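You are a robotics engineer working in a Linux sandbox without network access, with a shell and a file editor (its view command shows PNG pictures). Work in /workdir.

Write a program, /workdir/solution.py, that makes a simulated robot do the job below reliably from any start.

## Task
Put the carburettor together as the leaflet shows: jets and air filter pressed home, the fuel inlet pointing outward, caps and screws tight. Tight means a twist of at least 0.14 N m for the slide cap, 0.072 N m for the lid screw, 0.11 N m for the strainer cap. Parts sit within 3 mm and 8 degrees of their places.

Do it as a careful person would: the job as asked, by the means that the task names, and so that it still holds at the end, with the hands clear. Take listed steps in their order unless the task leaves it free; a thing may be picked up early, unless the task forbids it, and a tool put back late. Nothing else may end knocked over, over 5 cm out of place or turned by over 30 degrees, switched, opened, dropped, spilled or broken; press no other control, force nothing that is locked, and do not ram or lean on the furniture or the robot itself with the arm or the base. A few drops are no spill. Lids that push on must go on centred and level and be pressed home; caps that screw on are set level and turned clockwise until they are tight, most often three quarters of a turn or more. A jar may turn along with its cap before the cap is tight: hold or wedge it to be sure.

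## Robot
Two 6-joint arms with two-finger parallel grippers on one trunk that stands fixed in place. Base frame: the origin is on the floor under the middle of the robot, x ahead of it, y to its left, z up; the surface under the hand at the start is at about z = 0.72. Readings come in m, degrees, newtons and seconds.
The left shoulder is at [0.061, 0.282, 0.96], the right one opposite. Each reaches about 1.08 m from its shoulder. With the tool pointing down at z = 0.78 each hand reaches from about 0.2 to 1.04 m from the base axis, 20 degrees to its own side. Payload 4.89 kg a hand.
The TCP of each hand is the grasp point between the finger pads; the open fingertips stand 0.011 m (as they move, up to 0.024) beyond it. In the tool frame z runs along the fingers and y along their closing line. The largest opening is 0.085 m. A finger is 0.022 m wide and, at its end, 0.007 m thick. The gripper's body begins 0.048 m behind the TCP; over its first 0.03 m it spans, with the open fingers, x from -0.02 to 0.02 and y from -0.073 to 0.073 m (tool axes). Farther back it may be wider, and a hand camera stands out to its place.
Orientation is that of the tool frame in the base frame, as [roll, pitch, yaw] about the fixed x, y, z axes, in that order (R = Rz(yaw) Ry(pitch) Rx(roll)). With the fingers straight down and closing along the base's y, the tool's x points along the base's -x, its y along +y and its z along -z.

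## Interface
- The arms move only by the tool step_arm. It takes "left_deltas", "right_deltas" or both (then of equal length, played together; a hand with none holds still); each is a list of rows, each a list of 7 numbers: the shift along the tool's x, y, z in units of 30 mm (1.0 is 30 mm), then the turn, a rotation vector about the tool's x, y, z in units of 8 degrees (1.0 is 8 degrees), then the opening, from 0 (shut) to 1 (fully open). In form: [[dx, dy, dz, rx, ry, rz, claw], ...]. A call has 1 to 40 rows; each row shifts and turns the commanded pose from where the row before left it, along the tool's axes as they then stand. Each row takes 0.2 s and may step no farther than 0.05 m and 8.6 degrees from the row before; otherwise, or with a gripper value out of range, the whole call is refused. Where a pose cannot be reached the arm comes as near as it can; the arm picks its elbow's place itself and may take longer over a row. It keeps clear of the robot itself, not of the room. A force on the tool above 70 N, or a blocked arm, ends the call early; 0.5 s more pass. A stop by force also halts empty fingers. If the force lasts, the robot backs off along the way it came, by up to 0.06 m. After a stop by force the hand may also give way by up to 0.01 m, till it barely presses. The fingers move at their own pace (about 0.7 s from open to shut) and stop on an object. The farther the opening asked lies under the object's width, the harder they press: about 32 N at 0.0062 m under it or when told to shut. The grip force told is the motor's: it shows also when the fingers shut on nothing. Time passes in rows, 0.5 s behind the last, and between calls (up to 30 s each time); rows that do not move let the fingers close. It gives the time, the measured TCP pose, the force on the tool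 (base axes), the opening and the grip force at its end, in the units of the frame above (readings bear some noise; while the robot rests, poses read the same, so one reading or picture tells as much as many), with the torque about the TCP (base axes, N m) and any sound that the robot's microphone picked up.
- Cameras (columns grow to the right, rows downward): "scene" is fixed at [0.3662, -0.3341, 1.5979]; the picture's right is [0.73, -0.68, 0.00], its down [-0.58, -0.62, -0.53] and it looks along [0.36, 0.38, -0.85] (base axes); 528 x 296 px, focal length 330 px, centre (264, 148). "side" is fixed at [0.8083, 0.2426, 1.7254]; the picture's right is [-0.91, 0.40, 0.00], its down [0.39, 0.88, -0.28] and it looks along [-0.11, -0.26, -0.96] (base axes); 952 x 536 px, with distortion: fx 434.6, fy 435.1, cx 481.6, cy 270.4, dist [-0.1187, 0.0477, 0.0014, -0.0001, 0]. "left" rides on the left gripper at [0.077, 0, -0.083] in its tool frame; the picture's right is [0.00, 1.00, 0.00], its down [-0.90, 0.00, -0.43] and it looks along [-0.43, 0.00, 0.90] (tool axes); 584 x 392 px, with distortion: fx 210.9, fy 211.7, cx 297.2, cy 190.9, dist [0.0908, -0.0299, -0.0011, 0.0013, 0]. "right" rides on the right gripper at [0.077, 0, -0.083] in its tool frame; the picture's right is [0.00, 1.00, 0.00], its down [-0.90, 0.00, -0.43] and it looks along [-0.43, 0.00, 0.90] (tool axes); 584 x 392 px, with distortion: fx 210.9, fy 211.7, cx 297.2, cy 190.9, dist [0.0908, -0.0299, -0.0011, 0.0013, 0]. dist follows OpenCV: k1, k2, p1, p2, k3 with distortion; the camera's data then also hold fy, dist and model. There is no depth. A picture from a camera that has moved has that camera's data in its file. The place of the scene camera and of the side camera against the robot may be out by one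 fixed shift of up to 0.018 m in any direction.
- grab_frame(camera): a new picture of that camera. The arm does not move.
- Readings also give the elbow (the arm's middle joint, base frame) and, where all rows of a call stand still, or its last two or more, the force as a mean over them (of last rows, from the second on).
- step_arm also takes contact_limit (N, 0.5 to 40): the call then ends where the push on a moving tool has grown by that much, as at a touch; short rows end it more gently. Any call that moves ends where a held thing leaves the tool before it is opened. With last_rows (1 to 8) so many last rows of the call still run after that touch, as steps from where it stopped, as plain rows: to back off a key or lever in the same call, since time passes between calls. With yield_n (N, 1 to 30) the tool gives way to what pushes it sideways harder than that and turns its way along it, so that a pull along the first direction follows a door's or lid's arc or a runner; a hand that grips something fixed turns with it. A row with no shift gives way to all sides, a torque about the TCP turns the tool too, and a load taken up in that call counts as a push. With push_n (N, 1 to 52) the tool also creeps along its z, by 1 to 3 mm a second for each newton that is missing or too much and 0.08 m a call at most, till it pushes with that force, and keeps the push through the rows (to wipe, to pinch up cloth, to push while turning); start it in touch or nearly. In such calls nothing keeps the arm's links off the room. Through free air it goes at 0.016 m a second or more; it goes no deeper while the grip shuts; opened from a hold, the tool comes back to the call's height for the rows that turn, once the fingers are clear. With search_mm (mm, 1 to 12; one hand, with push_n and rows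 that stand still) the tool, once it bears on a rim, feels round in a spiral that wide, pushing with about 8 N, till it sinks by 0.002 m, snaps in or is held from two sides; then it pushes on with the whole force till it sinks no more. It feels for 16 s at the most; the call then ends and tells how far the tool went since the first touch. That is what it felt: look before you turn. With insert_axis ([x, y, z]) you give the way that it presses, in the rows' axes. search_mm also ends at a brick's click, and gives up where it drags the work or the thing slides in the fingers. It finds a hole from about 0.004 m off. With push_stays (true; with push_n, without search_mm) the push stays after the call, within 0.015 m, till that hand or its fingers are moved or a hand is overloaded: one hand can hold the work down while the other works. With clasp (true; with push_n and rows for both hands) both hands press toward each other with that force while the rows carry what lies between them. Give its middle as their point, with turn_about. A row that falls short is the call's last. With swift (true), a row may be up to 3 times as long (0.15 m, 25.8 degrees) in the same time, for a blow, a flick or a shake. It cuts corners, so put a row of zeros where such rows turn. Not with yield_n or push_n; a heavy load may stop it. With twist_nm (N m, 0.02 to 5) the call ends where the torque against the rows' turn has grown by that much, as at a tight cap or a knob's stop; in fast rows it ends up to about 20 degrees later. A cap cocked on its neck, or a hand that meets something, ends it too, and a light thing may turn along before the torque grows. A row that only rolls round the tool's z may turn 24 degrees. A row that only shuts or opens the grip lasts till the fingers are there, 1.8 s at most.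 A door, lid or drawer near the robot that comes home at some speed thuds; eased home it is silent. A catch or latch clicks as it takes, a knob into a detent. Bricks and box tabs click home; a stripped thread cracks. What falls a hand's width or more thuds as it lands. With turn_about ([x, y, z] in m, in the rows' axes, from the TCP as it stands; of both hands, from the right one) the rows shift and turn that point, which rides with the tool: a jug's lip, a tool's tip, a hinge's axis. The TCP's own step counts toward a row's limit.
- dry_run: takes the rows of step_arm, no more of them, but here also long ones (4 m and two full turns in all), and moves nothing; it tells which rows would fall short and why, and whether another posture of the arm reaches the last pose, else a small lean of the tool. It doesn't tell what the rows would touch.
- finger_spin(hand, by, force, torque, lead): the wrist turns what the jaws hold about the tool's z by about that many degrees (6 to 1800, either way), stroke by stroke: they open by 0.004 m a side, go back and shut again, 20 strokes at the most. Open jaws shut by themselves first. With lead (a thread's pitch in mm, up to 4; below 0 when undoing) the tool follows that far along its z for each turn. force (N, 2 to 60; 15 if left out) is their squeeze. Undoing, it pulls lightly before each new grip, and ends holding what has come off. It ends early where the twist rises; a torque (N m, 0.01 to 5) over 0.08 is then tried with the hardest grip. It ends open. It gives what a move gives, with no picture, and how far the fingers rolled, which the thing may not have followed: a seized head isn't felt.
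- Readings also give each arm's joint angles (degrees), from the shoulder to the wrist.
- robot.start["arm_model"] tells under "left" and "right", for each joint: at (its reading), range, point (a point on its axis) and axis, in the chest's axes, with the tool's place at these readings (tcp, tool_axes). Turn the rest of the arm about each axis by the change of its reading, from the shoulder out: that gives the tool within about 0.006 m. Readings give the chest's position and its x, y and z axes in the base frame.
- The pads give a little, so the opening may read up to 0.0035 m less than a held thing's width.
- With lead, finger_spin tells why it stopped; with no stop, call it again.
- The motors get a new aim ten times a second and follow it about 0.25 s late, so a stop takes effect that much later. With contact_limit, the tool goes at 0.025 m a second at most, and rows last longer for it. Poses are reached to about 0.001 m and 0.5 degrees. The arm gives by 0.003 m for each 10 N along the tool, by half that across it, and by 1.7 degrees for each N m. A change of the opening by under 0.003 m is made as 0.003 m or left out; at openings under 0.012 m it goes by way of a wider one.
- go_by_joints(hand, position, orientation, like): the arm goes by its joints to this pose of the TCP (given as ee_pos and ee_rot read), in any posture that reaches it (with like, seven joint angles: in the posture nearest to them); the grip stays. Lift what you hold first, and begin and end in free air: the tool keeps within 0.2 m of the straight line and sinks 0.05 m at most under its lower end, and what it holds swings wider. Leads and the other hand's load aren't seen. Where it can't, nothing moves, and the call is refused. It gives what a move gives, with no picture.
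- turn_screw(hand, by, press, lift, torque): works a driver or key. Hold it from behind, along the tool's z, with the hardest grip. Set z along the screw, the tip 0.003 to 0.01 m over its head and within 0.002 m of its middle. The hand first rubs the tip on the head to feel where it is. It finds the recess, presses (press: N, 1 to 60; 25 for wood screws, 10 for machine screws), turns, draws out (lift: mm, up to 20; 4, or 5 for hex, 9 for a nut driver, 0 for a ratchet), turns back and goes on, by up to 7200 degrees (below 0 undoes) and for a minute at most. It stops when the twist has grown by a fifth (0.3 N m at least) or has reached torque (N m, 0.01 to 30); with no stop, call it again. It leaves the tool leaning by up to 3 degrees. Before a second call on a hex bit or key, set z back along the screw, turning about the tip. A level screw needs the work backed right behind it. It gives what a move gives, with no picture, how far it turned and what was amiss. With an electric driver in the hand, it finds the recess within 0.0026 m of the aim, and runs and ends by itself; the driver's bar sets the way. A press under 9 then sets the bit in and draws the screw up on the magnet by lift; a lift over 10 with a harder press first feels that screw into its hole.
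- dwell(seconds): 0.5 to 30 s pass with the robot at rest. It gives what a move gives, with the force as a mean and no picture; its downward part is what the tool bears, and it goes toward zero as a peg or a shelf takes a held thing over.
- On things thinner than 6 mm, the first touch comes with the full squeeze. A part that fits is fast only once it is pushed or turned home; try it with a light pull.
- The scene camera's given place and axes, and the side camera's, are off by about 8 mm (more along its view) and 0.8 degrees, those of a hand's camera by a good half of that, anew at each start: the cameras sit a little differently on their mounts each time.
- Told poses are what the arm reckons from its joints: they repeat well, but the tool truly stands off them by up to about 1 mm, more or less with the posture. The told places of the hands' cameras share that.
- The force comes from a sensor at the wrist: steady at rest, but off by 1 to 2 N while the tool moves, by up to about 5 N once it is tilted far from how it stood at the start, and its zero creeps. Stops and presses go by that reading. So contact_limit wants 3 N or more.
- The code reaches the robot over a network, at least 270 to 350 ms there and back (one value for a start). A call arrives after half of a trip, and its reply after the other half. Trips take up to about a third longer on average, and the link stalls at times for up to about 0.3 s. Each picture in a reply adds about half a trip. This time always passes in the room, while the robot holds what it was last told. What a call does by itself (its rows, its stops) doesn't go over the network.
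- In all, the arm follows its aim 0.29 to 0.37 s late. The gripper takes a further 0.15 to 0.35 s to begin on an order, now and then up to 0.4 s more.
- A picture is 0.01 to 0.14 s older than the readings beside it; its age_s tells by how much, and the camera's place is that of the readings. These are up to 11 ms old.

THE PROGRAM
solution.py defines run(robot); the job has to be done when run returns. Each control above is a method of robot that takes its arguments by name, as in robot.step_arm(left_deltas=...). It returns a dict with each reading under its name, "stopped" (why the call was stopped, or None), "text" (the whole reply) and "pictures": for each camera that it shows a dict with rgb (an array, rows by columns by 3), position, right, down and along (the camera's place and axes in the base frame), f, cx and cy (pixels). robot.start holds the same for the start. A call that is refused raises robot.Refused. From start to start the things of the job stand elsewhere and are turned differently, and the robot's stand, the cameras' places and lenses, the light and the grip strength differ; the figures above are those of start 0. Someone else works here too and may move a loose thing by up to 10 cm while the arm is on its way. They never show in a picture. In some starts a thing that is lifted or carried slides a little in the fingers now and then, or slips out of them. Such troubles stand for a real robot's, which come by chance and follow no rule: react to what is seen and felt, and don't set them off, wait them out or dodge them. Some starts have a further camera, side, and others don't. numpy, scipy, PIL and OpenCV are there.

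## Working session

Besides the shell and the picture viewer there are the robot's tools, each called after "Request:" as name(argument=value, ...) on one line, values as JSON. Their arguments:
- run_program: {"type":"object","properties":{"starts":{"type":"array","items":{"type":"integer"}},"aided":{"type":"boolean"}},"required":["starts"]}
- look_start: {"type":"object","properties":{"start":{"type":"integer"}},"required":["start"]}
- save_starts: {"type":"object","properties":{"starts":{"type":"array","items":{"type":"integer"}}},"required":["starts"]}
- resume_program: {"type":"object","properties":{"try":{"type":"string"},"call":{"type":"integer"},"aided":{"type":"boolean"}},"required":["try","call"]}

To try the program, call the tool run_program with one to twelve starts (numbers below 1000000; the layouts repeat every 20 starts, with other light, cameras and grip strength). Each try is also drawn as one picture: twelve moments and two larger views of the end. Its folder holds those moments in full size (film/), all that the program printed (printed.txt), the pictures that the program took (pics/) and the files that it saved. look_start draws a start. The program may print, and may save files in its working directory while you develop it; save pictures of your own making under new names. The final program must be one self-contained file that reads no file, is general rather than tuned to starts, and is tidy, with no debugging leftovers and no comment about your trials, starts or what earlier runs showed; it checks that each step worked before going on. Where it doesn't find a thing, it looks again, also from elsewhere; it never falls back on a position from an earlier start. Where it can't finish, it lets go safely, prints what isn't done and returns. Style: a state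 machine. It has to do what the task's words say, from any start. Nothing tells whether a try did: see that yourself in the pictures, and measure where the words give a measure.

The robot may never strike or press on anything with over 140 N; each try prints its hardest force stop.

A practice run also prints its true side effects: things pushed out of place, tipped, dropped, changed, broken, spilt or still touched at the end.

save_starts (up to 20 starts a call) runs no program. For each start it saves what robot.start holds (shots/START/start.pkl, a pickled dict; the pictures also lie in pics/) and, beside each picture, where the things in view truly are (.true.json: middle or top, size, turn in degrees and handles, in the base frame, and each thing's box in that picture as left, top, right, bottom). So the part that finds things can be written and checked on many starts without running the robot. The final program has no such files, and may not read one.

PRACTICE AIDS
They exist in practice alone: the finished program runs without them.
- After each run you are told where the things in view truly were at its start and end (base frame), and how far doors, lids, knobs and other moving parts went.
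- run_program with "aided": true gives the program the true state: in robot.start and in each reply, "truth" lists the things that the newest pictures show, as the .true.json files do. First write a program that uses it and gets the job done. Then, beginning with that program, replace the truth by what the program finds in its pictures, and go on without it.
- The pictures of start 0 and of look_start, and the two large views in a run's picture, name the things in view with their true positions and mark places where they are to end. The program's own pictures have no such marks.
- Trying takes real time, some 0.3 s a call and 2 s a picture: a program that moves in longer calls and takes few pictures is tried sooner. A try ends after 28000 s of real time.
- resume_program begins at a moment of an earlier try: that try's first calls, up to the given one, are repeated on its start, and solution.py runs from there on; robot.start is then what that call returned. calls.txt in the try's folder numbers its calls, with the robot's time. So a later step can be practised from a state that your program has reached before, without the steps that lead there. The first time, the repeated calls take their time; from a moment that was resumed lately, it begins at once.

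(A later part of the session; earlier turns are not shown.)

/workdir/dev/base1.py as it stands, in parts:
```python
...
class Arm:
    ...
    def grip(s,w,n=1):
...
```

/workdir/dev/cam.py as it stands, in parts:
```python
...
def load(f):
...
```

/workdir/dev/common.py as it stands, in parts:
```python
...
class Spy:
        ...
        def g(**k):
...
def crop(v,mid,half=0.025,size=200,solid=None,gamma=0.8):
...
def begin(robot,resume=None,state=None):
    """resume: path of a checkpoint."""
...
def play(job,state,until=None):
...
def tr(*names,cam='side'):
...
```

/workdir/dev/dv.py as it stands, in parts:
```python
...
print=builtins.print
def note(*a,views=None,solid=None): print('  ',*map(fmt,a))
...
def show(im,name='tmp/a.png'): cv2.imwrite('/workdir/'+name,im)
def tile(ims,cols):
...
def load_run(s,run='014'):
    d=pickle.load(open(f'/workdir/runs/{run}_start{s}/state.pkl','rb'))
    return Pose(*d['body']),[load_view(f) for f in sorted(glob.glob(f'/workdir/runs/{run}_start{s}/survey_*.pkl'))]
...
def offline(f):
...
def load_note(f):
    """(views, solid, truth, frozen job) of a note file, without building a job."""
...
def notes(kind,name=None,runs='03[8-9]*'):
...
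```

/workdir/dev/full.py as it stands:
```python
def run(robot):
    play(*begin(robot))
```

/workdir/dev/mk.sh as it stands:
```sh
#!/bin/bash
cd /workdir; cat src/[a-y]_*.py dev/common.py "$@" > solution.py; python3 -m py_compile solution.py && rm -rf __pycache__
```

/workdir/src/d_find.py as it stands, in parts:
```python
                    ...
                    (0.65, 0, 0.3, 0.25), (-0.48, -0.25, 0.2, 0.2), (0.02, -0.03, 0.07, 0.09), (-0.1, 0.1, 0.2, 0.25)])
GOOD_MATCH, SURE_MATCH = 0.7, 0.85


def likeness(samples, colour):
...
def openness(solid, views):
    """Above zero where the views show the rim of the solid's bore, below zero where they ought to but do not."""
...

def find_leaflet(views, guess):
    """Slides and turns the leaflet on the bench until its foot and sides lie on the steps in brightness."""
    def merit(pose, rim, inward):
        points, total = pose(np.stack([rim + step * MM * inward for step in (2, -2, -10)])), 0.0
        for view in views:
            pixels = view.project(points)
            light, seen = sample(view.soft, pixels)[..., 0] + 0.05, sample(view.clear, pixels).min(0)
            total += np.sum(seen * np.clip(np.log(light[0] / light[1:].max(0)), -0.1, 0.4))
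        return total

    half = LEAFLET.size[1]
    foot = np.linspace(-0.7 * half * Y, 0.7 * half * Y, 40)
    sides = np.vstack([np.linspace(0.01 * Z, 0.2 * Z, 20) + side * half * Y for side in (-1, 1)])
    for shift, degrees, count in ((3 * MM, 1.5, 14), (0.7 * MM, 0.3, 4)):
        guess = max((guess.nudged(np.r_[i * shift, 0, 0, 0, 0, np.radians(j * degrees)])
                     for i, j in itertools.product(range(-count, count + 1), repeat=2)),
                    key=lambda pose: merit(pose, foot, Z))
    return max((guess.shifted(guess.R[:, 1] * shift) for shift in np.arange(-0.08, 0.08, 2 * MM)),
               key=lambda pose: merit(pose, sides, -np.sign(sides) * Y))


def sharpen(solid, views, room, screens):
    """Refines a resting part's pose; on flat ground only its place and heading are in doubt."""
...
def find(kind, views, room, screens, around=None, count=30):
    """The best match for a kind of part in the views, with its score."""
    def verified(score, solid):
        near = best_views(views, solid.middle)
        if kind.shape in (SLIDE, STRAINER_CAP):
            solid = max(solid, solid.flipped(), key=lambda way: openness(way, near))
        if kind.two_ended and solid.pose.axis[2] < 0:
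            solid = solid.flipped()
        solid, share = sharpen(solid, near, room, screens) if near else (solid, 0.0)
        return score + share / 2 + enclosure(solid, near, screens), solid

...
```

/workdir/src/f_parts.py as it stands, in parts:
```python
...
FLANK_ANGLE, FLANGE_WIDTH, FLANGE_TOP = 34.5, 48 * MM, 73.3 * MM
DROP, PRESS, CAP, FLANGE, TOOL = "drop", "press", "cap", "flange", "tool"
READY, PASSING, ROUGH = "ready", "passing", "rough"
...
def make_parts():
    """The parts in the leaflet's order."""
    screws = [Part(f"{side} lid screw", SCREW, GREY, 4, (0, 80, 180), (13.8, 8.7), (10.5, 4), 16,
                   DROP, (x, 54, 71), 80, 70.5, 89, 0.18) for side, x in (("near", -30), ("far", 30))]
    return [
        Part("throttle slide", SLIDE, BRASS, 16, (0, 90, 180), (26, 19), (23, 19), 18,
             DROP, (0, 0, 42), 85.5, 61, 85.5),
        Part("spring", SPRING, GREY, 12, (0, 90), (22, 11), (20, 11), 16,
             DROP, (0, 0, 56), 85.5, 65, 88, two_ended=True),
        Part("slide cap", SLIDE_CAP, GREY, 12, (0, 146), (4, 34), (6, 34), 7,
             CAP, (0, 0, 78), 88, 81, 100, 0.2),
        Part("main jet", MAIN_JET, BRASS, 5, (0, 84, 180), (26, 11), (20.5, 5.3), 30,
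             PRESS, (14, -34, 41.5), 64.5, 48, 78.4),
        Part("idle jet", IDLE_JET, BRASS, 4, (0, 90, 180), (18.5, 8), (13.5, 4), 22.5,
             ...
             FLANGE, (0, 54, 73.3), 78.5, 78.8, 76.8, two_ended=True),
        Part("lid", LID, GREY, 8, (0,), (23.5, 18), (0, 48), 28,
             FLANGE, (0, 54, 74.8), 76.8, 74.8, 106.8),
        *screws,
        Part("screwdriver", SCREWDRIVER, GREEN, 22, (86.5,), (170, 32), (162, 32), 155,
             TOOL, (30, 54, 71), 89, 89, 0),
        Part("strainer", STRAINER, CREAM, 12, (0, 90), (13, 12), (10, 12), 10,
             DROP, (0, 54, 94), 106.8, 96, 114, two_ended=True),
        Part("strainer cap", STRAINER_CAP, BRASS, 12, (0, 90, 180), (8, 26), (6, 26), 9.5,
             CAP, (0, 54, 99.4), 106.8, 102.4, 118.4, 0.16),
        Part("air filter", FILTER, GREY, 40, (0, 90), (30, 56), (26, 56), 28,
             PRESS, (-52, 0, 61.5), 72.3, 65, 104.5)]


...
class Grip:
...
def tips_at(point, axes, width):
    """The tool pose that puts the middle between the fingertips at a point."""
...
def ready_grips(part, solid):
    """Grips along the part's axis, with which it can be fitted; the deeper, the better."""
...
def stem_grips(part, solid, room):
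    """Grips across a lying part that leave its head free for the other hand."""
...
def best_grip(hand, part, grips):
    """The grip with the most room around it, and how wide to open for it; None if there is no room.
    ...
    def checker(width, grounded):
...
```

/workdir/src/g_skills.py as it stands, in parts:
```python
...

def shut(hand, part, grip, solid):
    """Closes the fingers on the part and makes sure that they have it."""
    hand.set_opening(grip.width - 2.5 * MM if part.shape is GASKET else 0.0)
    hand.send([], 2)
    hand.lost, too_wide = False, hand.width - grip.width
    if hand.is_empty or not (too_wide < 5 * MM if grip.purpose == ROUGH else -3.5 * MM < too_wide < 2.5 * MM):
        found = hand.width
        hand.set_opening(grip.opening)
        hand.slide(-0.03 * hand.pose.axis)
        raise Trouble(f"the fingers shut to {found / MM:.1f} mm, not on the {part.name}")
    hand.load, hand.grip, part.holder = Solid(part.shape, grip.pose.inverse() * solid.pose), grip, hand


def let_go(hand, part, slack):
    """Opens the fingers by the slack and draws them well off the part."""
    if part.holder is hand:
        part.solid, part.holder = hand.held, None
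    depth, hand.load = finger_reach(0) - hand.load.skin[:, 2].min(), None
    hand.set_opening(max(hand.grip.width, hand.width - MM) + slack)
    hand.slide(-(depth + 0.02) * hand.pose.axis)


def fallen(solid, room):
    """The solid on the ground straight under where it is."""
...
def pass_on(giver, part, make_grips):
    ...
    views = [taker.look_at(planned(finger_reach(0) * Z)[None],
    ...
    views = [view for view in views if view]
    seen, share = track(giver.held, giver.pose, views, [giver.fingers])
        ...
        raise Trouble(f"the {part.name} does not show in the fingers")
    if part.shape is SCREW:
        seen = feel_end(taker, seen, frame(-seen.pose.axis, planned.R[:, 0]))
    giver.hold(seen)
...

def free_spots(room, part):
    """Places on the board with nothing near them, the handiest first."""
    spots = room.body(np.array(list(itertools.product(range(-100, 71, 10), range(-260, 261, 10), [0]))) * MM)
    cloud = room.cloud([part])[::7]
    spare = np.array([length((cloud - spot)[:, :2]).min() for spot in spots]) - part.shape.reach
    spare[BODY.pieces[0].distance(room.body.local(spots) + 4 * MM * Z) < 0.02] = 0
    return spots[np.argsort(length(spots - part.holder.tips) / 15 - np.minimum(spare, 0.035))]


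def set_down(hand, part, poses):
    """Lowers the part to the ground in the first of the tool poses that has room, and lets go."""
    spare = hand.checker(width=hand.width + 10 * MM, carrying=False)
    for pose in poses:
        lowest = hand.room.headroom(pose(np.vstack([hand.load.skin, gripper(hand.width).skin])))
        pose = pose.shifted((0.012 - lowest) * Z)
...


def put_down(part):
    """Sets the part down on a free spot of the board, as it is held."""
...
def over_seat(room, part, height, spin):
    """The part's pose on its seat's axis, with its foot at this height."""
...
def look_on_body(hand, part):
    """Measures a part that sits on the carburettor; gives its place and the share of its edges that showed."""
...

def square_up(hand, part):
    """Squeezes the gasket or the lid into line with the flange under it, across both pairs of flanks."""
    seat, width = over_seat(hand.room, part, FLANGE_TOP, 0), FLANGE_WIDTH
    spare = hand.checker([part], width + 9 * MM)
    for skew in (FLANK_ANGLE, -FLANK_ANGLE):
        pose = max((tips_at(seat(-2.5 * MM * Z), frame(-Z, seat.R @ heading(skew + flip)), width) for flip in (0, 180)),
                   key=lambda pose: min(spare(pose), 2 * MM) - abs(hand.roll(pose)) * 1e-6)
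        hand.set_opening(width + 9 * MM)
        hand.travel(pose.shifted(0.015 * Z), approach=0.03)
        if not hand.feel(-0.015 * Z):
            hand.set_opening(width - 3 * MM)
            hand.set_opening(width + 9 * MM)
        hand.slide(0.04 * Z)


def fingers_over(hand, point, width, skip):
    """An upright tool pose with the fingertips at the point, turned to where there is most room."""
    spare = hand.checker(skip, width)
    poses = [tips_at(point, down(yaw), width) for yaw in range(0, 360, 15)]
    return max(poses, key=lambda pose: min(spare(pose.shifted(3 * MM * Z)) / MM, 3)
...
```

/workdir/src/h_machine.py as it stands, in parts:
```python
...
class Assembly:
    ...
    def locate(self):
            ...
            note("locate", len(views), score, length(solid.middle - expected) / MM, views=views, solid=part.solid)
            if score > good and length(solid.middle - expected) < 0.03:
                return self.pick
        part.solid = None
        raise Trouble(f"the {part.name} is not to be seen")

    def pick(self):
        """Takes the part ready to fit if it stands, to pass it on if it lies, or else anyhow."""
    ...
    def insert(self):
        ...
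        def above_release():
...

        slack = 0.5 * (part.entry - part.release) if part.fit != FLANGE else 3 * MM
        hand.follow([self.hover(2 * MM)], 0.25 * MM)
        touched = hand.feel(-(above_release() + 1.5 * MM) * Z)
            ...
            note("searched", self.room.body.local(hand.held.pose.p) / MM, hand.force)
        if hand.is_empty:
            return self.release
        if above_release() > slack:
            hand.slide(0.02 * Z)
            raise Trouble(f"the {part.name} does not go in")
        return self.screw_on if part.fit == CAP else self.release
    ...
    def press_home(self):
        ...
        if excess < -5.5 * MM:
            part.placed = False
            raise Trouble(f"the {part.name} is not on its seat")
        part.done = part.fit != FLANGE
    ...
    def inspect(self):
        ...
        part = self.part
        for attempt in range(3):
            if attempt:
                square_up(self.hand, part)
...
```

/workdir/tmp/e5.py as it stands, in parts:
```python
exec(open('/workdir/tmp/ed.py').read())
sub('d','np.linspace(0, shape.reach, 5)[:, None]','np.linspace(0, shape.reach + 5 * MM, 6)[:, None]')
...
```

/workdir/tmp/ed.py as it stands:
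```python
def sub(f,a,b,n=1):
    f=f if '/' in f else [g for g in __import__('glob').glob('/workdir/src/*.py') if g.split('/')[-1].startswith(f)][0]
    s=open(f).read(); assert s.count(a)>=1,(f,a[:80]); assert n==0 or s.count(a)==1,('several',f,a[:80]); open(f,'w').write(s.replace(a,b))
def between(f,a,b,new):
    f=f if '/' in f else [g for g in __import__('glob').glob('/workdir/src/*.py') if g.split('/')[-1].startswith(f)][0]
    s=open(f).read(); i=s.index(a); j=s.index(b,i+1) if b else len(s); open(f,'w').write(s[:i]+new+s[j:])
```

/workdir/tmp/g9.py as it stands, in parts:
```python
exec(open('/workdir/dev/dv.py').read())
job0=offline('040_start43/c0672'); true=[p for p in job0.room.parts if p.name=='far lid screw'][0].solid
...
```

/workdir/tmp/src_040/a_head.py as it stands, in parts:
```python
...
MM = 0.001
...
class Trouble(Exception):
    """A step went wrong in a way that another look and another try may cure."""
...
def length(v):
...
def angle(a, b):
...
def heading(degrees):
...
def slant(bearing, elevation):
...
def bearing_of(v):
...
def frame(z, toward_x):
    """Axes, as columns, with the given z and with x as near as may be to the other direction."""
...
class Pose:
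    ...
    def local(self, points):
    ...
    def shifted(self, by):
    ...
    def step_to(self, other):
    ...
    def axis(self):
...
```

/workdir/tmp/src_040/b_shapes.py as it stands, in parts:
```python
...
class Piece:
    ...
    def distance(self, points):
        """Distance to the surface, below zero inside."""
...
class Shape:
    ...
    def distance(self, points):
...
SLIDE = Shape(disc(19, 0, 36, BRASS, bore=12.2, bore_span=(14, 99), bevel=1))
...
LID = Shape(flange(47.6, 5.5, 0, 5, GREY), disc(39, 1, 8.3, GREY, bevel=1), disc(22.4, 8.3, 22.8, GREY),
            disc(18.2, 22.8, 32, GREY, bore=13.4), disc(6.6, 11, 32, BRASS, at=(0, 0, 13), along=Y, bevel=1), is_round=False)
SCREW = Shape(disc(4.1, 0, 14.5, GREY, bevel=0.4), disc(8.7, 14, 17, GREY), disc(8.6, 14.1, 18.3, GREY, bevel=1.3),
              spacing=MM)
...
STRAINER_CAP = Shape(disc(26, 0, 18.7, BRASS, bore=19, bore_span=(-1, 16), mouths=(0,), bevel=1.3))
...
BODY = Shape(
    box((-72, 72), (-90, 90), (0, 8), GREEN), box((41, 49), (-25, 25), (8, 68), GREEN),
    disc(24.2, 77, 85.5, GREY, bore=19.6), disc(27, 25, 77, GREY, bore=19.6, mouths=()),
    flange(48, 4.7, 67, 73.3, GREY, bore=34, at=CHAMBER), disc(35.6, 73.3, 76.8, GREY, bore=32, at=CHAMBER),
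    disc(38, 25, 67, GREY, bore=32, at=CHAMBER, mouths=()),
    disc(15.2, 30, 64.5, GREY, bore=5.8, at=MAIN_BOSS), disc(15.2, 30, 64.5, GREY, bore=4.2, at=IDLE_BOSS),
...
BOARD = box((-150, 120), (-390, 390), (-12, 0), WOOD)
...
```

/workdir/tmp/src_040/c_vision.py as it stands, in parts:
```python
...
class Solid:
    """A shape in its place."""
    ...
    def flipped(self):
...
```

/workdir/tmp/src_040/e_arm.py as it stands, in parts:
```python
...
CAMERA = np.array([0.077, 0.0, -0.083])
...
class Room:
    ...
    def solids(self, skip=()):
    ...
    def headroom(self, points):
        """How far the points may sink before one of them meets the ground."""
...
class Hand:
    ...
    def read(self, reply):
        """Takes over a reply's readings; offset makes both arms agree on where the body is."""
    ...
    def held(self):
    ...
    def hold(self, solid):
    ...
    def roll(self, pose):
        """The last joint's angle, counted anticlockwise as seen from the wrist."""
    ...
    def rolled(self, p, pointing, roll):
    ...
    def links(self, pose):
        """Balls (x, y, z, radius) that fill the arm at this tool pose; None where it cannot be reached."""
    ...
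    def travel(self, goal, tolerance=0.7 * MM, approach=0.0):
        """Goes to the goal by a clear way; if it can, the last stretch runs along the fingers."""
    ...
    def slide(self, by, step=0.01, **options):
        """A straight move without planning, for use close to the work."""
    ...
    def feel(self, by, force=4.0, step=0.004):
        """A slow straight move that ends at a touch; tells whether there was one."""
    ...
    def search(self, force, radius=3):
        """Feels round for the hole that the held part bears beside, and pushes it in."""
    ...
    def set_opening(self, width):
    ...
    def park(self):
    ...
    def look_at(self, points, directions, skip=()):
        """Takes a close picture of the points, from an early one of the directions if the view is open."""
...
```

```bash
cd /workdir; sed -n 150,246p runs/041_start70/log.txt | cut -c1-175 | grep -v "recover\|choose\|carry"
```

```text
410 release float  t=1252 real=964
412 press_home float  t=1258 real=966
   417: touch -0.60 -0.60 [-0.5 -1.1  0.7] 
   TRUE float [ 0.2 54.6 56.9] -32.0 0 [40. 74.]
419 locate gasket  t=1271 real=973
   426: locate 3 2.10 0.30  | err [-0.1  0.9 -0.7] tilt 0/0
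426 pick gasket  t=1288 real=985
   426: grip left ready 60.00 3.87 0.40 False 
   429: pre-grasp 0.97 0.59  | err [ 0.5  0.7 -0.7] tilt 0/0
   430: approach False -0.37 
433 align gasket  t=1309 real=994
   438: held 2 0.72 [-2.6 -0.5 -0.3]mm [-0.1 -0.7  0.2]deg  | err [-0.  -0.3 -0.4] tilt 1/0
439 insert gasket  t=1347 real=1040
   444: lowered False [ 0.07 53.59 78.03] [-1.2 -1.4  1.6] 
444 release gasket  t=1355 real=1044
446 press_home gasket  t=1360 real=1046
   TRUE lid gasket [ 0.2 53.6 74.9] 87.0 0 [74. 75.]
447 inspect gasket  t=1360 real=1047
   454: seated 3 0.81  | err [-0.3  0.4 -1. ] tilt 1/0
   454: off [-0.  -0.  -0.1]mm [-0.5 -0.1 -2.4]deg 
454 locate lid  t=1380 real=1059
   460: locate 3 1.29 0.55  | err [-0.6  0.9  0.2] tilt 0/0
460 pick lid  t=1401 real=1080
   460: grip left ready 30.00 0.00 0.03 False 
   466: pre-grasp 0.72 0.99  | err [-0.8  0.2  0.8] tilt 0/0
   467: approach False 0.20 
470 align lid  t=1428 real=1093
   475: held 2 0.71 [-0.5 -0.5 -0.4]mm [ 0.3 -0.1 -0.5]deg  | err [0.2 1.3 0.5] tilt 0/0
476 insert lid  t=1460 real=1124
   480: lowered True [-0.27 53.82 78.17] [ 0.1 -1.4  0.6] 
      [481 step_arm] the left tool went since the first touch: [-0.0007, 0.0022, -0.0025] | stopped in row 6 (left hand): it sank and bears again, or is held from two sides; t
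   481: searched [-0.3  54.85 75.59] [ 0.3 -2.5  0. ] 
481 release lid  t=1474 real=1139
483 press_home lid  t=1478 real=1142
   486: touch 0.00 0.00 [-0.2 -1.2  1. ] 
   TRUE chamber lid [-0.8 58.6 90.9] -90.0 0 [ 75. 107.]
488 inspect lid  t=1488 real=1149
   495: seated 3 0.67  | err [ 0.2  0.4 -0.1] tilt 1/0
   495: off [-0.5  0.8  0.1]mm [-0.6 -0.1  0.2]deg 
495 locate near lid screw  t=1508 real=1164
   501: locate 3 1.15 0.32  | err [0.1 1.2 0.2] tilt 80/80
501 pick near lid screw  t=1532 real=1174
   501: grip left passing 16.00 1.58 0.00 True 
   506: pre-grasp 0.75 0.34  | err [ 0.   1.1 -0.1] tilt 80/80
   507: approach True -0.77 
511 hand_over near lid screw  t=1556 real=1184
   521: passing 2 0.69 [-1.3  1.5 -0.6]mm [-0. -0. -0.]deg  | err [ 0.4  1.  -0.6] tilt 40/40
   527: felt end True -0.43 
   531: taker False [-0.24  0.15 -0.16] 
537 align near lid screw  t=1620 real=1226
   543: held 2 0.63 [-0.6  0.5 -0.9]mm [-0. -0. -0.]deg  | err [-0.7  0.4 -0.9] tilt 0/0
544 insert near lid screw  t=1657 real=1278
   549: lowered True [-29.18  54.59  79.84] [-0.9 -0.2  0.9] 
      [550 step_arm] the right tool went since the first touch: [-0.0019, -0.0008, -0.0061] | stopped in row 6 (right hand): it sank and bears again, or is held from two sides
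   550: searched [-30.88  53.79  73.64] [-0.8 -0.4  1.1] 
550 release near lid screw  t=1670 real=1290
552 press_home near lid screw  t=1674 real=1296
   555: touch 4.10 4.10 [-1.2  0.2  1. ] 
   562: touch 3.70 3.60 [-1.1 -0.5  1.7] 
   TRUE lid screw [-73.8 201.6   2.9] 74.0 80 [-4. 11.]
   TRUE lid screw [-29.8  55.6  83.9] 116.0 23 [73. 94.]
564 retake near lid screw  t=1696 real=1311
the near lid screw does not sit right
   571: seated 3 0.43  | err [-1.7  1.8  0.1] tilt 0/23
571 pick near lid screw  t=1715 real=1324
   572: grip left ready 20.70 0 0.40 False 
   576: pre-grasp 0.59 0.40  | err [-1.9  1.4  0.1] tilt 1/23
   577: approach False -0.13 
580 align near lid screw  t=1742 real=1337
   585: held 2 0.50 [ 0.4 -0.1  0.4]mm [ 0. -0.  0.]deg  | err [0.  4.4 0.3] tilt 0/14
587 insert near lid screw  t=1770 real=1357
   592: lowered True [-30.34  53.28  81.71] [-0.5 -1.3  0.7] 
      [593 step_arm] the left tool went since the first touch: [0.0008, 0.0029, -0.0064] | stopped in row 6 (left hand): it sank and bears again, or is held from two sides; th
   593: searched [-29.37  56.08  75.22] [-0.6 -1.1  1. ] 
593 release near lid screw  t=1786 real=1374
595 press_home near lid screw  t=1790 real=1381
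   598: touch 3.70 3.70 [-0.4 -1.7  0.1] 
   604: touch 3.50 3.50 [ 0.1 -1.4  0.9] 
   TRUE lid screw [-73.8 201.6   2.9] 74.0 80 [-4. 11.]
   TRUE lid screw [-29.8  55.6  83.9] 97.0 22 [73. 94.]
606 retake near lid screw  t=1811 real=1397
the near lid screw does not sit right
   613: seated 3 0.51  | err [-1.8  1.6 -0.3] tilt 1/22
613 pick near lid screw  t=1826 real=1407
   613: grip left ready 20.70 0 0.65 False 
   619: pre-grasp 0.64 0.34  | err [-2.   1.8 -0.4] tilt 1/22
   620: approach False 0.19 
pick: the fingers shut to 0.0 mm, not on the near lid screw
626 locate near lid screw  t=1855 real=1416
```

```bash
cd /workdir; sed -n 205,300p runs/041_start74/log.txt | cut -c1-135 | grep -v "recover\|choose\|carry\| locate far\| pick far\| set_aside\|pre-grasp"
```

```text
   552: touch 0.10 0.10 [-0.3 -0.2  1.8] 
   TRUE chamber lid [ 0.4 57.4 91.5] -89.0 0 [ 75. 107.]
554 inspect lid  t=1506 real=1109
   561: seated 3 0.61  | err [-1.1  0.5  0.1] tilt 1/0
   561: off [-0.3 -0.4  0.9]mm [-1.  -0.4  0.3]deg 
561 locate near lid screw  t=1525 real=1132
   567: locate 3 1.02 0.74  | err [-0.   0.6  0.1] tilt 80/80
567 pick near lid screw  t=1549 real=1143
   567: grip left passing 16.00 0.60 0.00 True 
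   574: approach True -0.37 
pick: the fingers shut to 0.0 mm, not on the near lid screw
581 locate near lid screw  t=1579 real=1158
   589: locate 3 1.04 3.14  | err [ 0.2 -0.3 -0.1] tilt 80/80
589 pick near lid screw  t=1600 real=1169
   589: grip left passing 16.00 0.98 0.00 True 
   596: approach False -0.57 
599 hand_over near lid screw  t=1625 real=1183
   610: passing 2 0.66 [-0.8 -1.3  1.2]mm [ 0.  -0.  -0.1]deg  | err [-2.4 -1.3  0.8] tilt 40/39
   616: felt end True -3.42 
   623: taker False [-0.07 -0.73 -0.14] 
629 align near lid screw  t=1689 real=1221
   638: held 2 0.69 [ 1.7 -1.2 -0.5]mm [-0. -0. -0.]deg  | err [-0.4 -1.4 -1. ] tilt 0/1
639 insert near lid screw  t=1729 real=1275
   644: lowered True [-29.45  52.62  70.6 ] [-0.6  0.   1.4] 
      [645 step_arm] the right tool went since the first touch: [-0.0001, -0.0002, 0.0] | stopped in row 6 (right hand): it sank and be
   645: searched [-29.3  52.8  70.6] [-0.7  0.6  0.7] 
645 release near lid screw  t=1742 real=1287
647 press_home near lid screw  t=1745 real=1290
   650: touch -0.10 -0.10 [-0.6 -0.2  1.1] 
   TRUE lid screw [ 55.4 303.4   3.5] 38.0 80 [-4. 11.]
   TRUE lid screw [-29.6  53.4  80.5] 119.0 0 [71. 89.]
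   660: locate 3 1.03 0.61  | err [-1.   0.2  0.1] tilt 80/80
   661: grip left rough 20.64 0.00 0.00 True 
   668: approach True -0.77 
   683: locate 3 1.04 1.36  | err [ 0.  -0.1  0.2] tilt 80/80
   684: grip left rough 20.64 0.00 0.00 True 
   688: approach True -0.87 
   703: locate 3 1.05 1.34  | err [ 0.  -0.2  0.4] tilt 80/80
   704: grip left rough 20.64 0.00 0.00 True 
   711: approach True -0.67 
      [716 step_arm] heard: thud | stopped in row 13 (left hand): the held thing left the tool; the commanded pose is now the measured 
set_aside: the left arm did not get through: stopped in row 13 (left hand): the held thing left the tool; the commanded pose is now the
   725: locate 3 1.01 48.69  | err [-0.3 -0.1 -0.5] tilt 80/80
   731: locate 3 1.02 0.22  | err [-0.2 -0.1 -0.3] tilt 80/80
   731: grip left rough 31.19 2.36 0.00 True 
   737: approach False -1.16 
   751: locate 3 1.04 0.58  | err [ 0.2 -0.3 -0.3] tilt 80/80
   752: grip left rough 20.62 0.00 0.00 True 
   759: approach True -0.57 
   774: locate 3 1.07 1.34  | err [-0.5  0.1 -0.1] tilt 80/80
   775: grip left rough 20.61 0.00 0.00 True 
   782: approach True -0.77 
   800: locate 3 1.02 1.58  | err [-0.1 -0.1 -0.1] tilt 80/80
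   801: grip left rough 20.62 0.00 0.00 True 
   808: approach False -0.87 
```

```bash
cd /workdir; sed -n 184,216p runs/041_start78/log.txt | cut -c1-135 | grep -v "recover\|choose\|carry"; sed -n 168,178p runs/041_start77/log.txt | cut -c1-150; sed -n 280,312p runs/041_start64/log.txt | cut -c1-150 | grep -v "recover\|twist "; grep -h "felt end" runs/041*/log.txt | awk '{printf "%s ",$NF}'
```

```text
506 locate near lid screw  t=1386 real=1031
   512: locate 3 1.28 0.38  | err [-0.1  1.1  0.1] tilt 91/90
512 pick near lid screw  t=1410 real=1049
   512: grip left passing 16.00 1.20 0.00 True 
   516: pre-grasp 0.74 0.37  | err [-0.1  0.8 -0. ] tilt 91/90
   517: approach True -0.76 
      [519 step_arm] stopped in row 3 (left hand): the held thing left the tool; the commanded pose is now the measured one
pick: the fingers shut to 0.0 mm, not on the near lid screw
524 locate near lid screw  t=1436 real=1062
   531: locate 3 1.21 1.37  | err [0.2 1.2 0.1] tilt 90/90
531 pick near lid screw  t=1454 real=1073
   531: grip left passing 16.00 1.28 0.00 True 
   537: pre-grasp 0.73 0.34  | err [ 0.3  0.9 -0.1] tilt 90/90
   538: approach True -0.56 
pick: the fingers shut to 0.0 mm, not on the near lid screw
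545 locate near lid screw  t=1485 real=1091
   552: locate 3 1.23 3.00  | err [0.2 1.5 0.1] tilt 90/90
552 pick near lid screw  t=1502 real=1109
   552: grip left passing 16.00 1.20 0.00 True 
   555: pre-grasp 0.74 0.38  | err [ 0.   1.2 -0.1] tilt 90/90
   556: approach True -0.66 
pick: the fingers shut to 0.0 mm, not on the near lid screw
563 locate near lid screw  t=1530 real=1123
   570: locate 3 1.19 2.01  | err [ 0.2  1.4 -0. ] tilt 90/90
570 pick near lid screw  t=1547 real=1138
   570: grip left rough 20.63 3.95 28.06 True 
   576: pre-grasp 0.59 0.25  | err [ 0.4  1.3 -0.1] tilt 90/90
   577: approach False -2.20 
580 set_aside near lid screw  t=1574 real=1152
   457: grip left ready 60.00 4.10 0.47 False 
   463: pre-grasp 0.97 0.60  | err [ 1.  -0.4 -1.4] tilt 1/0
   464: approach False 0.02 
467 carry gasket  t=1293 real=909
467 align gasket  t=1293 real=909
   474: held 2 0.64 [-0.   0.3  0.1]mm [ 0.1  0.3 -0.3]deg  | err [-0.1 -0.1 -0.9] tilt 0/2
      [475 step_arm] stopped in row 1 (left hand): the held thing left the tool; the commanded pose is now the measured one
align: the right arm did not get through: stopped in row 1 (left hand): the held thing left the tool; the commanded pose is now the measured one
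475 recover gasket  t=1322 real=938
477 locate gasket  t=1325 real=939
   485: locate failed 0.00 
   TRUE lid screw [28.2 55.8 79.7] 119.0 0 [71. 89.]
   TRUE lid screw [-31.8  54.8  75.7] -96.0 0 [67. 85.]
   734: touch -4.20 -4.20 [0.7 0.6 0.7] 
735 carry screwdriver  t=2210 real=1643
735 align screwdriver  t=2210 real=1643
   744: held 2 0.56 [-1.1  2.2 -1.4]mm [ 1.   0.4 -0.2]deg  | err [ 3.4  1.4 -2. ] tilt 1/87
745 drive screwdriver  t=2249 real=1669
      [750 turn_screw] turned: 321.0 | stopped: the bit has slid off the head
   TRUE lid screw [28.2 55.8 79.7] 4.0 0 [71. 89.]
   TRUE lid screw [-31.8  54.8  75.7] -96.0 0 [67. 85.]
drive: the far lid screw did not tighten: the bit has slid off the head
754 carry screwdriver  t=2322 real=1715
754 align screwdriver  t=2322 real=1715
   761: held 2 0.75 [-2.7  0.   1.4]mm [-0.2  0.7  0.3]deg  | err [ 4.3  2.  -1. ] tilt 1/86
762 drive screwdriver  t=2354 real=1734
      [767 turn_screw] turned: 0.0 | stopped: no touch within 4 cm
   TRUE lid screw [28.2 55.8 79.7] 4.0 0 [71. 89.]
   TRUE lid screw [-31.8  54.8  75.7] -96.0 0 [67. 85.]
drive: the far lid screw did not tighten: no touch within 4 cm
771 carry screwdriver  t=2388 real=1754
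771 align screwdriver  t=2388 real=1754
   776: held 2 0.66 [-0.5 -0.2 -0.6]mm [0.1 0.3 0.1]deg  | err [ 3.7  2.  -1.2] tilt 0/86
778 drive screwdriver  t=2419 real=1785
      [783 turn_screw] turned: 663.0
      [784 turn_screw] turned: 906.0
-1.29 -1.78 0.03 -1.18 -1.04 -1.64 -2.34 -3.16 -0.43 -0.85 0.49 -3.42 -1.12 -2.18 -1.22 0.52 
```

```bash
cd /workdir; cat > tmp/o1.py <<'E'
exec(open('/workdir/dev/dv.py').read())
ims=[]
for name in ('throttle slide','strainer cap'):
  for kind in ('locate','passing','held'):
    out=[]
    for f in notes(kind,name,'04[01]*'):
        views,solid,truth,_=load_note(f); t=truth[name][0]['tilt']; mine=angle(solid.pose.axis,Z)
        a=[round(float(openness(solid,[v])),2) for v in views]; b=[round(float(openness(solid.flipped(),[v])),2) for v in views]
        odd=t>5 or mine>5
        if odd or kind=='held': out.append(f'{f[18:-4][:13]} {mine:.0f}/{t} {a} {b}'.replace('0.0,','_').replace('0.0]','_]'))
        if odd and name=='throttle slide': ims+=[crop(v,solid.middle,.03,150) for v in views]
    print(name,kind); print('\n'.join(out[:24]))
show(tile(ims[:32],8))
E
python3 tmp/o1.py
```

```text
throttle slide locate
start63/n0124 90/90 [_ _ _] [_ -0.14, -0.12]
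start63/n0130 90/90 [_ _ _] [_ _ _]
throttle slide passing
start63/n0147 46/134 [-0.17, -0.14] [_ _]
throttle slide held
start30/n0119 0/1 [0.73, _] [_ _]
start32/n0115 2/1 [0.23, _] [_ _]
start34/n0112 1/0 [0.17, _] [_ _]
start37/n0114 1/1 [_ _] [_ _]
start38/n0117 0/0 [0.83, _] [_ _]
start39/n0114 1/0 [0.27, _] [_ _]
start41/n0116 1/0 [_ _] [_ _]
start42/n0151 0/1 [0.16, _] [_ _]
start43/n0120 0/0 [0.12, _] [_ _]
start48/n0143 1/0 [0.24, _] [_ _]
start61/n0116 2/0 [0.09, _] [_ _]
start62/n0115 1/0 [0.2, _] [_ _]
start63/n0168 0/180 [-0.15, _] [_ _]
start64/n0124 0/0 [0.88, _] [_ _]
start68/n0124 0/0 [_ _] [_ _]
start70/n0117 1/1 [_ _] [_ _]
start74/n0123 1/0 [0.14, _] [_ _]
start77/n0121 0/0 [0.19, _] [_ _]
start78/n0118 0/0 [0.91, _] [_ _]
start79/n0120 0/1 [0.25, _] [_ _]
strainer cap locate
start37/n0848 180/180 [0.31, 0.28, 0.15] [_ _ _]
start37/n0871 180/180 [0.17, 0.2, 0.92] [_ _ _]
start37/n0897 180/180 [0.23, 0.16, 0.91] [_ _ _]
start37/n0919 180/180 [0.69, 0.2, 0.18] [_ _ _]
start37/n0941 180/180 [0.28, 0.15, 0.9] [_ _ _]
start37/n0966 180/180 [0.18, 0.17, 0.83] [_ _ _]
start37/n0991 180/180 [0.86, 0.19, 0.2] [_ _ _]
start42/n0856 180/180 [0.65, 0.37, 0.31] [_ _ _]
start42/n0876 180/180 [0.2, 0.31, 0.88] [_ _ _]
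start42/n0900 180/180 [0.19, 0.33, 0.91] [_ _ _]
start42/n0922 180/180 [0.93, 0.23, 0.23] [_ _ _]
start42/n0947 180/180 [0.17, 0.29, 0.95] [_ _ _]
start42/n0971 180/180 [0.94, 0.21, 0.22] [_ _ _]
start42/n0996 180/180 [0.89, 0.26, 0.21] [_ _ _]
start62/n0841 180/180 [0.76, 0.29, 0.19] [_ _ _]
strainer cap passing
start62/n0862 65/65 [_ _] [-0.04, -0.08]
strainer cap held
start32/n0841 0/0 [_ _] [-0.1, -0.08]
start39/n0897 3/0 [_ _] [_ _]
start61/n0888 2/0 [_ _] [0.04, _]
start62/n0881 0/2 [_ _] [-0.09, -0.05]
start64/n0919 3/0 [_ _] [_ -0.09]
start68/n0885 0/0 [_ _] [_ _]
start78/n0921 0/0 [_ _] [-0.06, -0.06]
start79/n0967 0/0 [_ _] [-0.11, -0.06]
```

View /workdir/tmp/a.png

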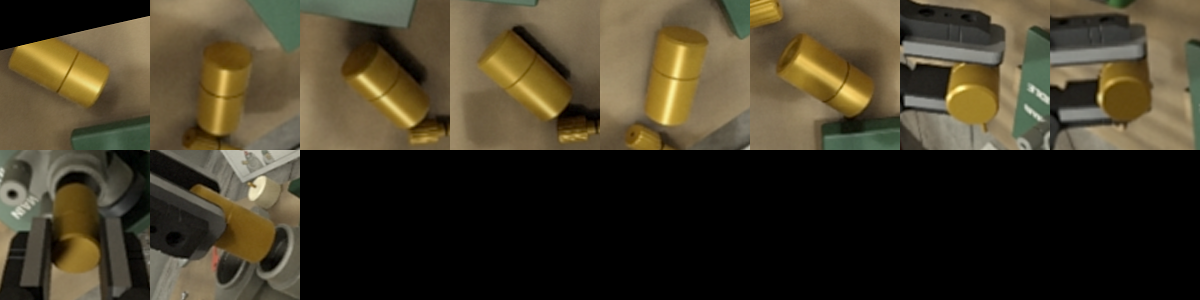

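```bash
cd /workdir; grep -h -B2 "release .* lid screw" runs/04[01]*/log.txt | grep searched | awk '{print $5}' | tr -d ']' | sort -n | tr '\n' ' '; cat > tmp/e6.py <<'E'
exec(open('/workdir/tmp/ed.py').read())
# hollow parts
sub('d','''def find_leaflet(views, guess):''','''def right_way_round(solid, views):
    """The solid, or the solid turned end for end if the views show its bore at the other end."""
    if solid.shape in HOLLOW and openness(solid.flipped(), views) > openness(solid, views) + 0.08:
        return solid.flipped()
    return solid


def find_leaflet(views, guess):''')
sub('d','''        if kind.shape in (SLIDE, STRAINER_CAP):
            solid = max(solid, solid.flipped(), key=lambda way: openness(way, near))
        if kind.two_ended and solid.pose.axis[2] < 0:
            solid = solid.flipped()
        solid, share = sharpen(solid, near, room, screens) if near else (solid, 0.0)
''','''        if (kind.two_ended or kind.shape in HOLLOW) and solid.pose.axis[2] < 0:
            solid = solid.flipped()
        solid, share = sharpen(right_way_round(solid, near), near, room, screens) if near else (solid, 0.0)
''')
sub('d','GOOD_MATCH, SURE_MATCH = 0.7, 0.85\n','GOOD_MATCH, SURE_MATCH = 0.7, 0.85\nHOLLOW = (SLIDE, STRAINER_CAP)\n')
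sub('g','''def shut(hand, part, grip, solid):''','''def look_at_ends(hand, solid, skip):
    """Close pictures of a lying solid from both its ends."""
    views = [hand.look_at(solid.pose(solid.shape.feelers[:16]),
                          [slant(bearing_of(end * solid.pose.axis) + off, elevation)
                           for elevation in (35, 45, 55) for off in (0, 20, -20)], skip) for end in (1, -1)]
    return [view for view in views if view]


def shut(hand, part, grip, solid):''')
sub('g','''    if part.shape is SCREW:
        seen = feel_end''','''    if right_way_round(seen, views) is not seen:
        giver.hold(seen.flipped())
        giver.grip.purpose = ROUGH
        raise Trouble(f"the {part.name} is held the wrong way round")
    if part.shape is SCREW:
        seen = feel_end''')
sub('h','''            if score > good and length(solid.middle - expected) < 0.03:
                return self.pick
''','''            if score > good and length(solid.middle - expected) < 0.03:
                if part.shape in HOLLOW and abs(solid.pose.axis[2]) < 0.7:
                    part.solid = right_way_round(solid, views + look_at_ends(hand, solid, [part]))
                    note("ends", part.solid is not solid)
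                return self.pick
''')
# squaring
between('g','def square_up','def fingers_over','''def square_up(hand, part):
    """Squeezes the gasket or the lid into line with the flange under it, across both pairs of flanks."""
    seat, opening = over_seat(hand.room, part, FLANGE_TOP, 0), FLANGE_WIDTH + 11 * MM
    spare = hand.checker([part], opening)
    for side in (1, -1):
        along = seat.R @ heading(side * FLANK_ANGLE)
        middle = seat(-2.5 * MM * Z) - side * 1.5 * MM * along
        pose = max((tips_at(middle, frame(-Z, flip * along), FLANGE_WIDTH) for flip in (1, -1)),
                   key=lambda pose: min(spare(pose), 0.5 * MM) - abs(hand.roll(pose)) * 1e-6)
        hand.set_opening(opening)
        hand.travel(pose.shifted(0.04 * Z), 0.4 * MM, 0.02)
        if not hand.feel(-0.04 * Z):
            hand.set_opening(FLANGE_WIDTH - 3 * MM)
            note("squeezed", hand.width / MM, hand.force)
            hand.set_opening(opening)
        hand.slide(0.05 * Z)


''')
between('h','        for attempt in range(3):\n            if attempt:','        part.placed = False\n        return self.retake','''        for attempt, (shift, degrees) in enumerate(((1.0, 1.2), (1.5, 2), (1.8, 3))):
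            if attempt:
                square_up(self.hand, part)
            seen, share = look_on_body(self.hand, part)
            off = part.solid.pose.step_to(seen.pose)
            note("off", off)
            if share > 0.45 and length(off[:2]) < shift * MM and off[2] < 2 * MM and abs(off[5]) < np.radians(degrees):
                part.done = True
                return self.choose
''')
# screws
sub('h','''        slack = 0.5 * (part.entry - part.release) if part.fit != FLANGE else 3 * MM
''','''        slack = 3 * MM if part.fit == FLANGE else 2 * MM if part.shape is SCREW else 0.5 * (part.entry - part.release)
''')
sub('h','''        if hand.is_empty:
            return self.release
        if above_release() > slack:
            hand.slide(0.02 * Z)
''','''        if not hand.is_empty and part.shape is SCREW and slack < above_release() < 7 * MM:
            hand.search(6, 2)
            note("searched", self.room.body.local(hand.held.pose.p) / MM, hand.force)
        if hand.is_empty:
            return self.release
        if above_release() > slack:
            hand.slide(0.02 * Z)
            if part.shape is SCREW and not self.fumbles:
                hand.park()
                square_up(hand.other, next(lid for lid in self.room.parts if lid.shape is LID))
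''')
# lost over the seat
sub('h','''                if part.holder is hand:
                    part.solid, part.holder = fallen(hand.held, self.room), None
''','''                if part.holder is hand:
                    seated = Solid(part.shape, over_seat(self.room, part, part.seat[2], self.spin))
                    part.placed = part.fit != TOOL and length((hand.held.middle - seated.middle)[:2]) < 0.015
                    part.solid, part.holder, self.hand = seated if part.placed else fallen(hand.held, self.room), None, hand
''')
# free spots
between('g','def free_spots','def set_down','''def free_spots(room, part):
    """Places on the board with nothing near them that both hands reach, the handiest first."""
    hand = part.holder
    spots = room.body(np.array(list(itertools.product(range(-120, 71, 10), range(-260, 261, 10), [0]))) * MM)
    spots = spots[[all(arm.links(arm.rolled(spot + 0.2 * Z + 0.03 * X, -Z, 0)) is not None for arm in (hand, hand.other))
                   for spot in spots]]
    cloud = room.cloud([part])[::7]
    spare = np.array([length((cloud - spot)[:, :2]).min() for spot in spots]) - part.shape.reach
    spare[BODY.pieces[0].distance(room.body.local(spots) + 4 * MM * Z) < 0.03] = 0
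    spare[BOARD.distance(room.body.local(spots) - (part.shape.reach + 0.015) * X - MM * Z) > 0] = 0
    return spots[np.argsort(length(spots - hand.tips) / 20 - np.minimum(spare, 0.035))]


''')
E
python3 tmp/e6.py; cat > tmp/g10.py <<'E'
exec(open('/workdir/dev/dv.py').read())
for f in ['041_start74/c0672','041_start63/c0236']:
    f=sorted(g for g in glob.glob('/workdir/runs/'+f[:11]+'/c*.pkl') if pickle.load(open(g,'rb'))['state']=='set_aside')[0][14:-4]
    job=offline(f); room=job.room; part=job.part; print(f,part.name,(room.body.local(free_spots(room,part)[:8])/MM).round()[:,:2].tolist())
    put_down(part); s=part.solid; s=Solid(s.shape,s.pose.shifted(-room.headroom(s.skin)*Z)); part.solid=s
    for h in job.hands: h.park()
    print([bool(best_grip(h,part,stem_grips(part,s,room) if angle(s.pose.axis,Z)>35 else ready_grips(part,s))) for h in job.hands])
job=offline('041_start63/c0130'); h=job.hands[0]; h.snap=lambda: (print(h.room.body.local(h.pose(CAMERA))-h.room.body.local(job.part.solid.middle),job.part.solid.pose.axis),1)[1]
look_at_ends(h,job.part.solid,[job.part])
E
python3 tmp/g10.py
cat > dev/e13.py <<'E'
def run(robot):
    job,state=begin(robot,'/workdir/runs/041_start70/c0488.pkl')
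    tr('lid gasket','chamber lid')
    square_up(job.hand,job.part)
    tr('lid gasket','chamber lid')
    play(job,state,lambda j,n: j.part and j.part.name=='far lid screw')
E
dev/mk.sh dev/e13.py
```

```text
61.73 67.45 68.04 68.54 68.92 69.07 69.16 69.74 69.83 69.93 69.94 69.97 70.12 70.27 70.41 70.47 70.56 70.6 70.66 70.66 70.72 70.77 71. 71.03 71.14 71.55 73.45 73.64 73.76 73.91 74.67 75.22 Traceback (most recent call last):
  File "/workdir/tmp/g10.py", line 3, in <module>
    f=sorted(g for g in glob.glob('/workdir/runs/'+f[:11]+'/c*.pkl') if pickle.load(open(g,'rb'))['state']=='set_aside')[0][14:-4]
      ~~~~~~~~~~~~~~~~~~~~~~~~~~~~~~~~~~~~~~~~~~~~~~~~~~~~~~~~~~~~~~~~~~~~~~~~~~~~~~~~~~~~~~~~~~~~~~~~~~~~~~~~~~~~~~~~~~^^^
IndexError: list index out of range
```

Request:
resume_program(try="041_start70", call=488, aided=true)

```text
start 70: the program ran to its end; ended at 1730 s after 87 calls; force stops 0; side effects: none; picture: runs/042_start70/film.png
truly, at the start (base frame, m): throttle slide middle [0.759, 0.177, 0.75], turned 84.0 degrees; slide spring middle [0.776, 0.125, 0.735], turned 87.0 degrees; float middle [0.633, 0.284, 0.749], turned -115.0 degrees; lid gasket middle [0.69, 0.375, 0.745], turned -90.0 degrees; chamber lid middle [0.693, 0.52, 0.748], turned 26.0 degrees; fuel strainer middle [0.616, 0.564, 0.726], turned 176.0 degrees; slide cap middle [0.674, -0.125, 0.743], turned -117.0 degrees; main jet middle [0.672, -0.042, 0.737], turned -157.0 degrees; idle jet middle [0.744, 0.072, 0.736], turned 13.0 degrees; air filter middle [0.645, -0.199, 0.753], turned 77.0 degrees; lid screw middle [0.566, 0.352, 0.735], turned 74.0 degrees; lid screw middle [0.603, 0.491, 0.735], turned 73.0 degrees; strainer cap middle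 [0.571, 0.39, 0.741], turned 2.0 degrees; cross screwdriver middle [0.53, -0.085, 0.747], turned -90.0 degrees; carburettor body middle [0.64, 0.15, 0.775], turned -90.0 degrees; carburettor board middle [0.625, 0.15, 0.739], turned -90.0 degrees
truly, at the end (base frame, m): lid gasket middle [0.64, 0.204, 0.807], turned 89.0 degrees; chamber lid middle [0.639, 0.208, 0.823], turned -89.0 degrees; fuel strainer middle [0.616, 0.564, 0.726], turned 176.0 degrees; slide cap middle [0.64, 0.15, 0.821], turned 53.0 degrees; main jet middle [0.654, 0.117, 0.793], turned -27.0 degrees; idle jet middle [0.626, 0.116, 0.797], turned -167.0 degrees; air filter middle [0.576, -0.128, 0.753], turned 73.0 degrees; lid screw middle [0.566, 0.352, 0.735], turned 74.0 degrees; lid screw middle [0.609, 0.204, 0.812], turned 139.0 degrees; strainer cap middle [0.571, 0.39, 0.741], turned 2.0 degrees; carburettor body middle [0.64, 0.15, 0.775], turned -90.0 degrees; carburettor board middle [0.625, 0.15, 0.739], turned -90.0 degrees; leaflet middle [0.885, 0.229, 0.853], turned -91.0 degrees; cross screwdriver middle [0.53, -0.085, 0.747], turned -90.0 degrees
```

```bash
cd /workdir; cut -c1-160 runs/042_start70/log.txt | head -40; sed -i "s/f\[:11\]/f[:11]/; s/\['041_start74\/c0672','041_start63\/c0236'\]/['041_start74','041_start63']/" tmp/g10.py; python3 - <<'E'
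import glob,pickle
for s in (74,63): print([(g[-9:-4],pickle.load(open(g,'rb'))['state']) for g in sorted(glob.glob(f'/workdir/runs/041_start{s}/c*.pkl'))][-30:-18])
E
```

```text
   TRUE lid gasket [ 0.2 54.6 74.9] 87.0 0 [74. 75.]
   TRUE chamber lid [-0.8 58.6 90.9] -90.0 0 [ 75. 107.]
   493: squeezed 47.90 [-0.3 -1.1  0.1] 
   501: squeezed 47.60 [2.6 0.  0. ] 
   TRUE lid gasket [ 0.2 53.6 74.9] 89.0 0 [74. 75.]
   TRUE chamber lid [ 0.2 57.6 90.9] -89.0 0 [ 75. 107.]
504 inspect lid  t=1528 real=26
   514: seated 3 0.65  | err [-0.6  1.1 -0. ] tilt 1/0
   514: off [-0.3  0.3  0.2]mm [-0.9  0.   0.6]deg 
514 choose lid  t=1553 real=45
514 locate near lid screw  t=1553 real=45
   520: locate 3 1.21 0.23  | err [0.1 1.1 0.2] tilt 80/80
520 pick near lid screw  t=1578 real=58
   520: grip left passing 16.00 1.64 0.00 True 
   526: pre-grasp 0.80 0.43  | err [-0.2  1.2 -0.1] tilt 80/80
   527: approach True -0.37 
531 carry near lid screw  t=1604 real=73
531 hand_over near lid screw  t=1604 real=73
   537: passing 2 0.66 [-1.1  0.8 -0.4]mm [-0.   0.1  0.1]deg  | err [ 0.2  0.9 -0.2] tilt 40/40
   543: felt end True -1.27 
   547: taker False [ 0.35 -0.22  0.48] 
552 align near lid screw  t=1660 real=109
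   558: held 2 0.60 [ 0.4 -0.8 -1.6]mm [ 0.  0. -0.]deg  | err [ 0.2 -0.9 -1.8] tilt 0/2
559 insert near lid screw  t=1698 real=145
   564: lowered True [-30.04  53.2   69.56] [-1.5 -0.6  0.2] 
      [565 step_arm] the right tool went since the first touch: [-0.0001, -0.0003, 0.0] | stopped in row 6 (right hand): it sank and bears again, or is held fro
   565: searched [-29.96  53.38  69.56] [-1.1  0.5  0.4] 
565 release near lid screw  t=1711 real=158
567 press_home near lid screw  t=1715 real=161
   573: touch -0.20 -0.20 [-1.2  0.   1.3] 
   TRUE lid screw [-73.8 201.6   2.9] 74.0 80 [-4. 11.]
   TRUE lid screw [-30.8  53.6  79.9] 139.0 0 [71. 89.]
575 choose near lid screw  t=1730 real=169
END 575 locate real=169
[('c0786', 'carry'), ('c0793', 'locate'), ('c0800', 'pick'), ('c0811', 'carry'), ('c0816', 'locate'), ('c0823', 'pick'), ('c0835', 'carry'), ('c0839', 'locate'), ('c0846', 'pick'), ('c0858', 'carry'), ('c0862', 'locate'), ('c0869', 'pick')]
[('c0289', 'carry'), ('c0297', 'insert'), ('c0304', 'recover'), ('c0306', 'carry'), ('c0310', 'locate'), ('c0317', 'pick'), ('c0327', 'carry'), ('c0331', 'locate'), ('c0338', 'pick'), ('c0348', 'carry'), ('c0357', 'insert'), ('c0364', 'recover')]
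```

```bash
cd /workdir; python3 - <<'E'
exec(open('/workdir/tmp/ed.py').read())
sub('h','''            if attempt:
                square_up''','''            if attempt or part.shape is LID:
                square_up''')
sub('h','enumerate(((1.0, 1.2), (1.5, 2), (1.8, 3)))','enumerate(((1.4, 2), (1.6, 2.5), (2, 3)))')
E
cat > tmp/g10.py <<'E'
exec(open('/workdir/dev/dv.py').read())
for f in ['041_start74/c0786','041_start74/c0811','041_start63/c0327']:
    job=offline(f); room=job.room; part=job.part; print(f,part.name,(room.body.local(free_spots(room,part)[:8])/MM).round()[:,:2].tolist())
    put_down(part); s=part.solid; s=Solid(s.shape,s.pose.shifted(-room.headroom(s.skin)*Z)); part.solid=s
    for h in job.hands: h.park()
    print([bool(best_grip(h,part,stem_grips(part,s,room) if angle(s.pose.axis,Z)>35 else ready_grips(part,s))) for h in job.hands])
job=offline('041_start63/c0130'); h=job.hands[0]; h.snap=lambda: (print(h.room.body.local(h.pose(CAMERA))-h.room.body.local(job.part.solid.middle),job.part.solid.pose.axis),1)[1]
look_at_ends(h,job.part.solid,[job.part])
for f in ['041_start63/n0130_locate','041_start62/n0841_locate','041_start61/n0103_locate']:
    try: job,views,solid=offline(f)
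    except Exception as e: continue
    sc,s=find(job.part,views,job.room,job.room.solids([job.part]),(solid.middle,.025),2); print(f,sc,angle(s.pose.axis,Z))
E
python3 tmp/g10.py; dev/mk.sh dev/full.py
```

```text
041_start74/c0786 far lid screw [[-100.0, 130.0], [-110.0, 130.0], [-110.0, 120.0], [-120.0, 150.0], [-110.0, 140.0], [-120.0, 140.0], [-120.0, 130.0], [-120.0, 120.0]]
[True, True]
041_start74/c0811 far lid screw [[-100.0, 130.0], [-110.0, 130.0], [-110.0, 120.0], [-120.0, 150.0], [-110.0, 140.0], [-120.0, 140.0], [-120.0, 130.0], [-120.0, 120.0]]
[True, True]
041_start63/c0327 spring [[-110.0, 130.0], [-110.0, 120.0], [-110.0, 110.0], [-100.0, 120.0], [-40.0, -250.0], [30.0, -260.0], [20.0, -260.0], [10.0, -260.0]]
[True, True]
[-0.1009  0.0352  0.0769] [-0.7616  0.648  -0.0008]
[ 0.08   -0.0709  0.0774] [-0.7616  0.648  -0.0008]
041_start63/n0130_locate 1.6228000174720685 89.97275102802624
041_start62/n0841_locate 1.450046207691712 179.9394411582122
```

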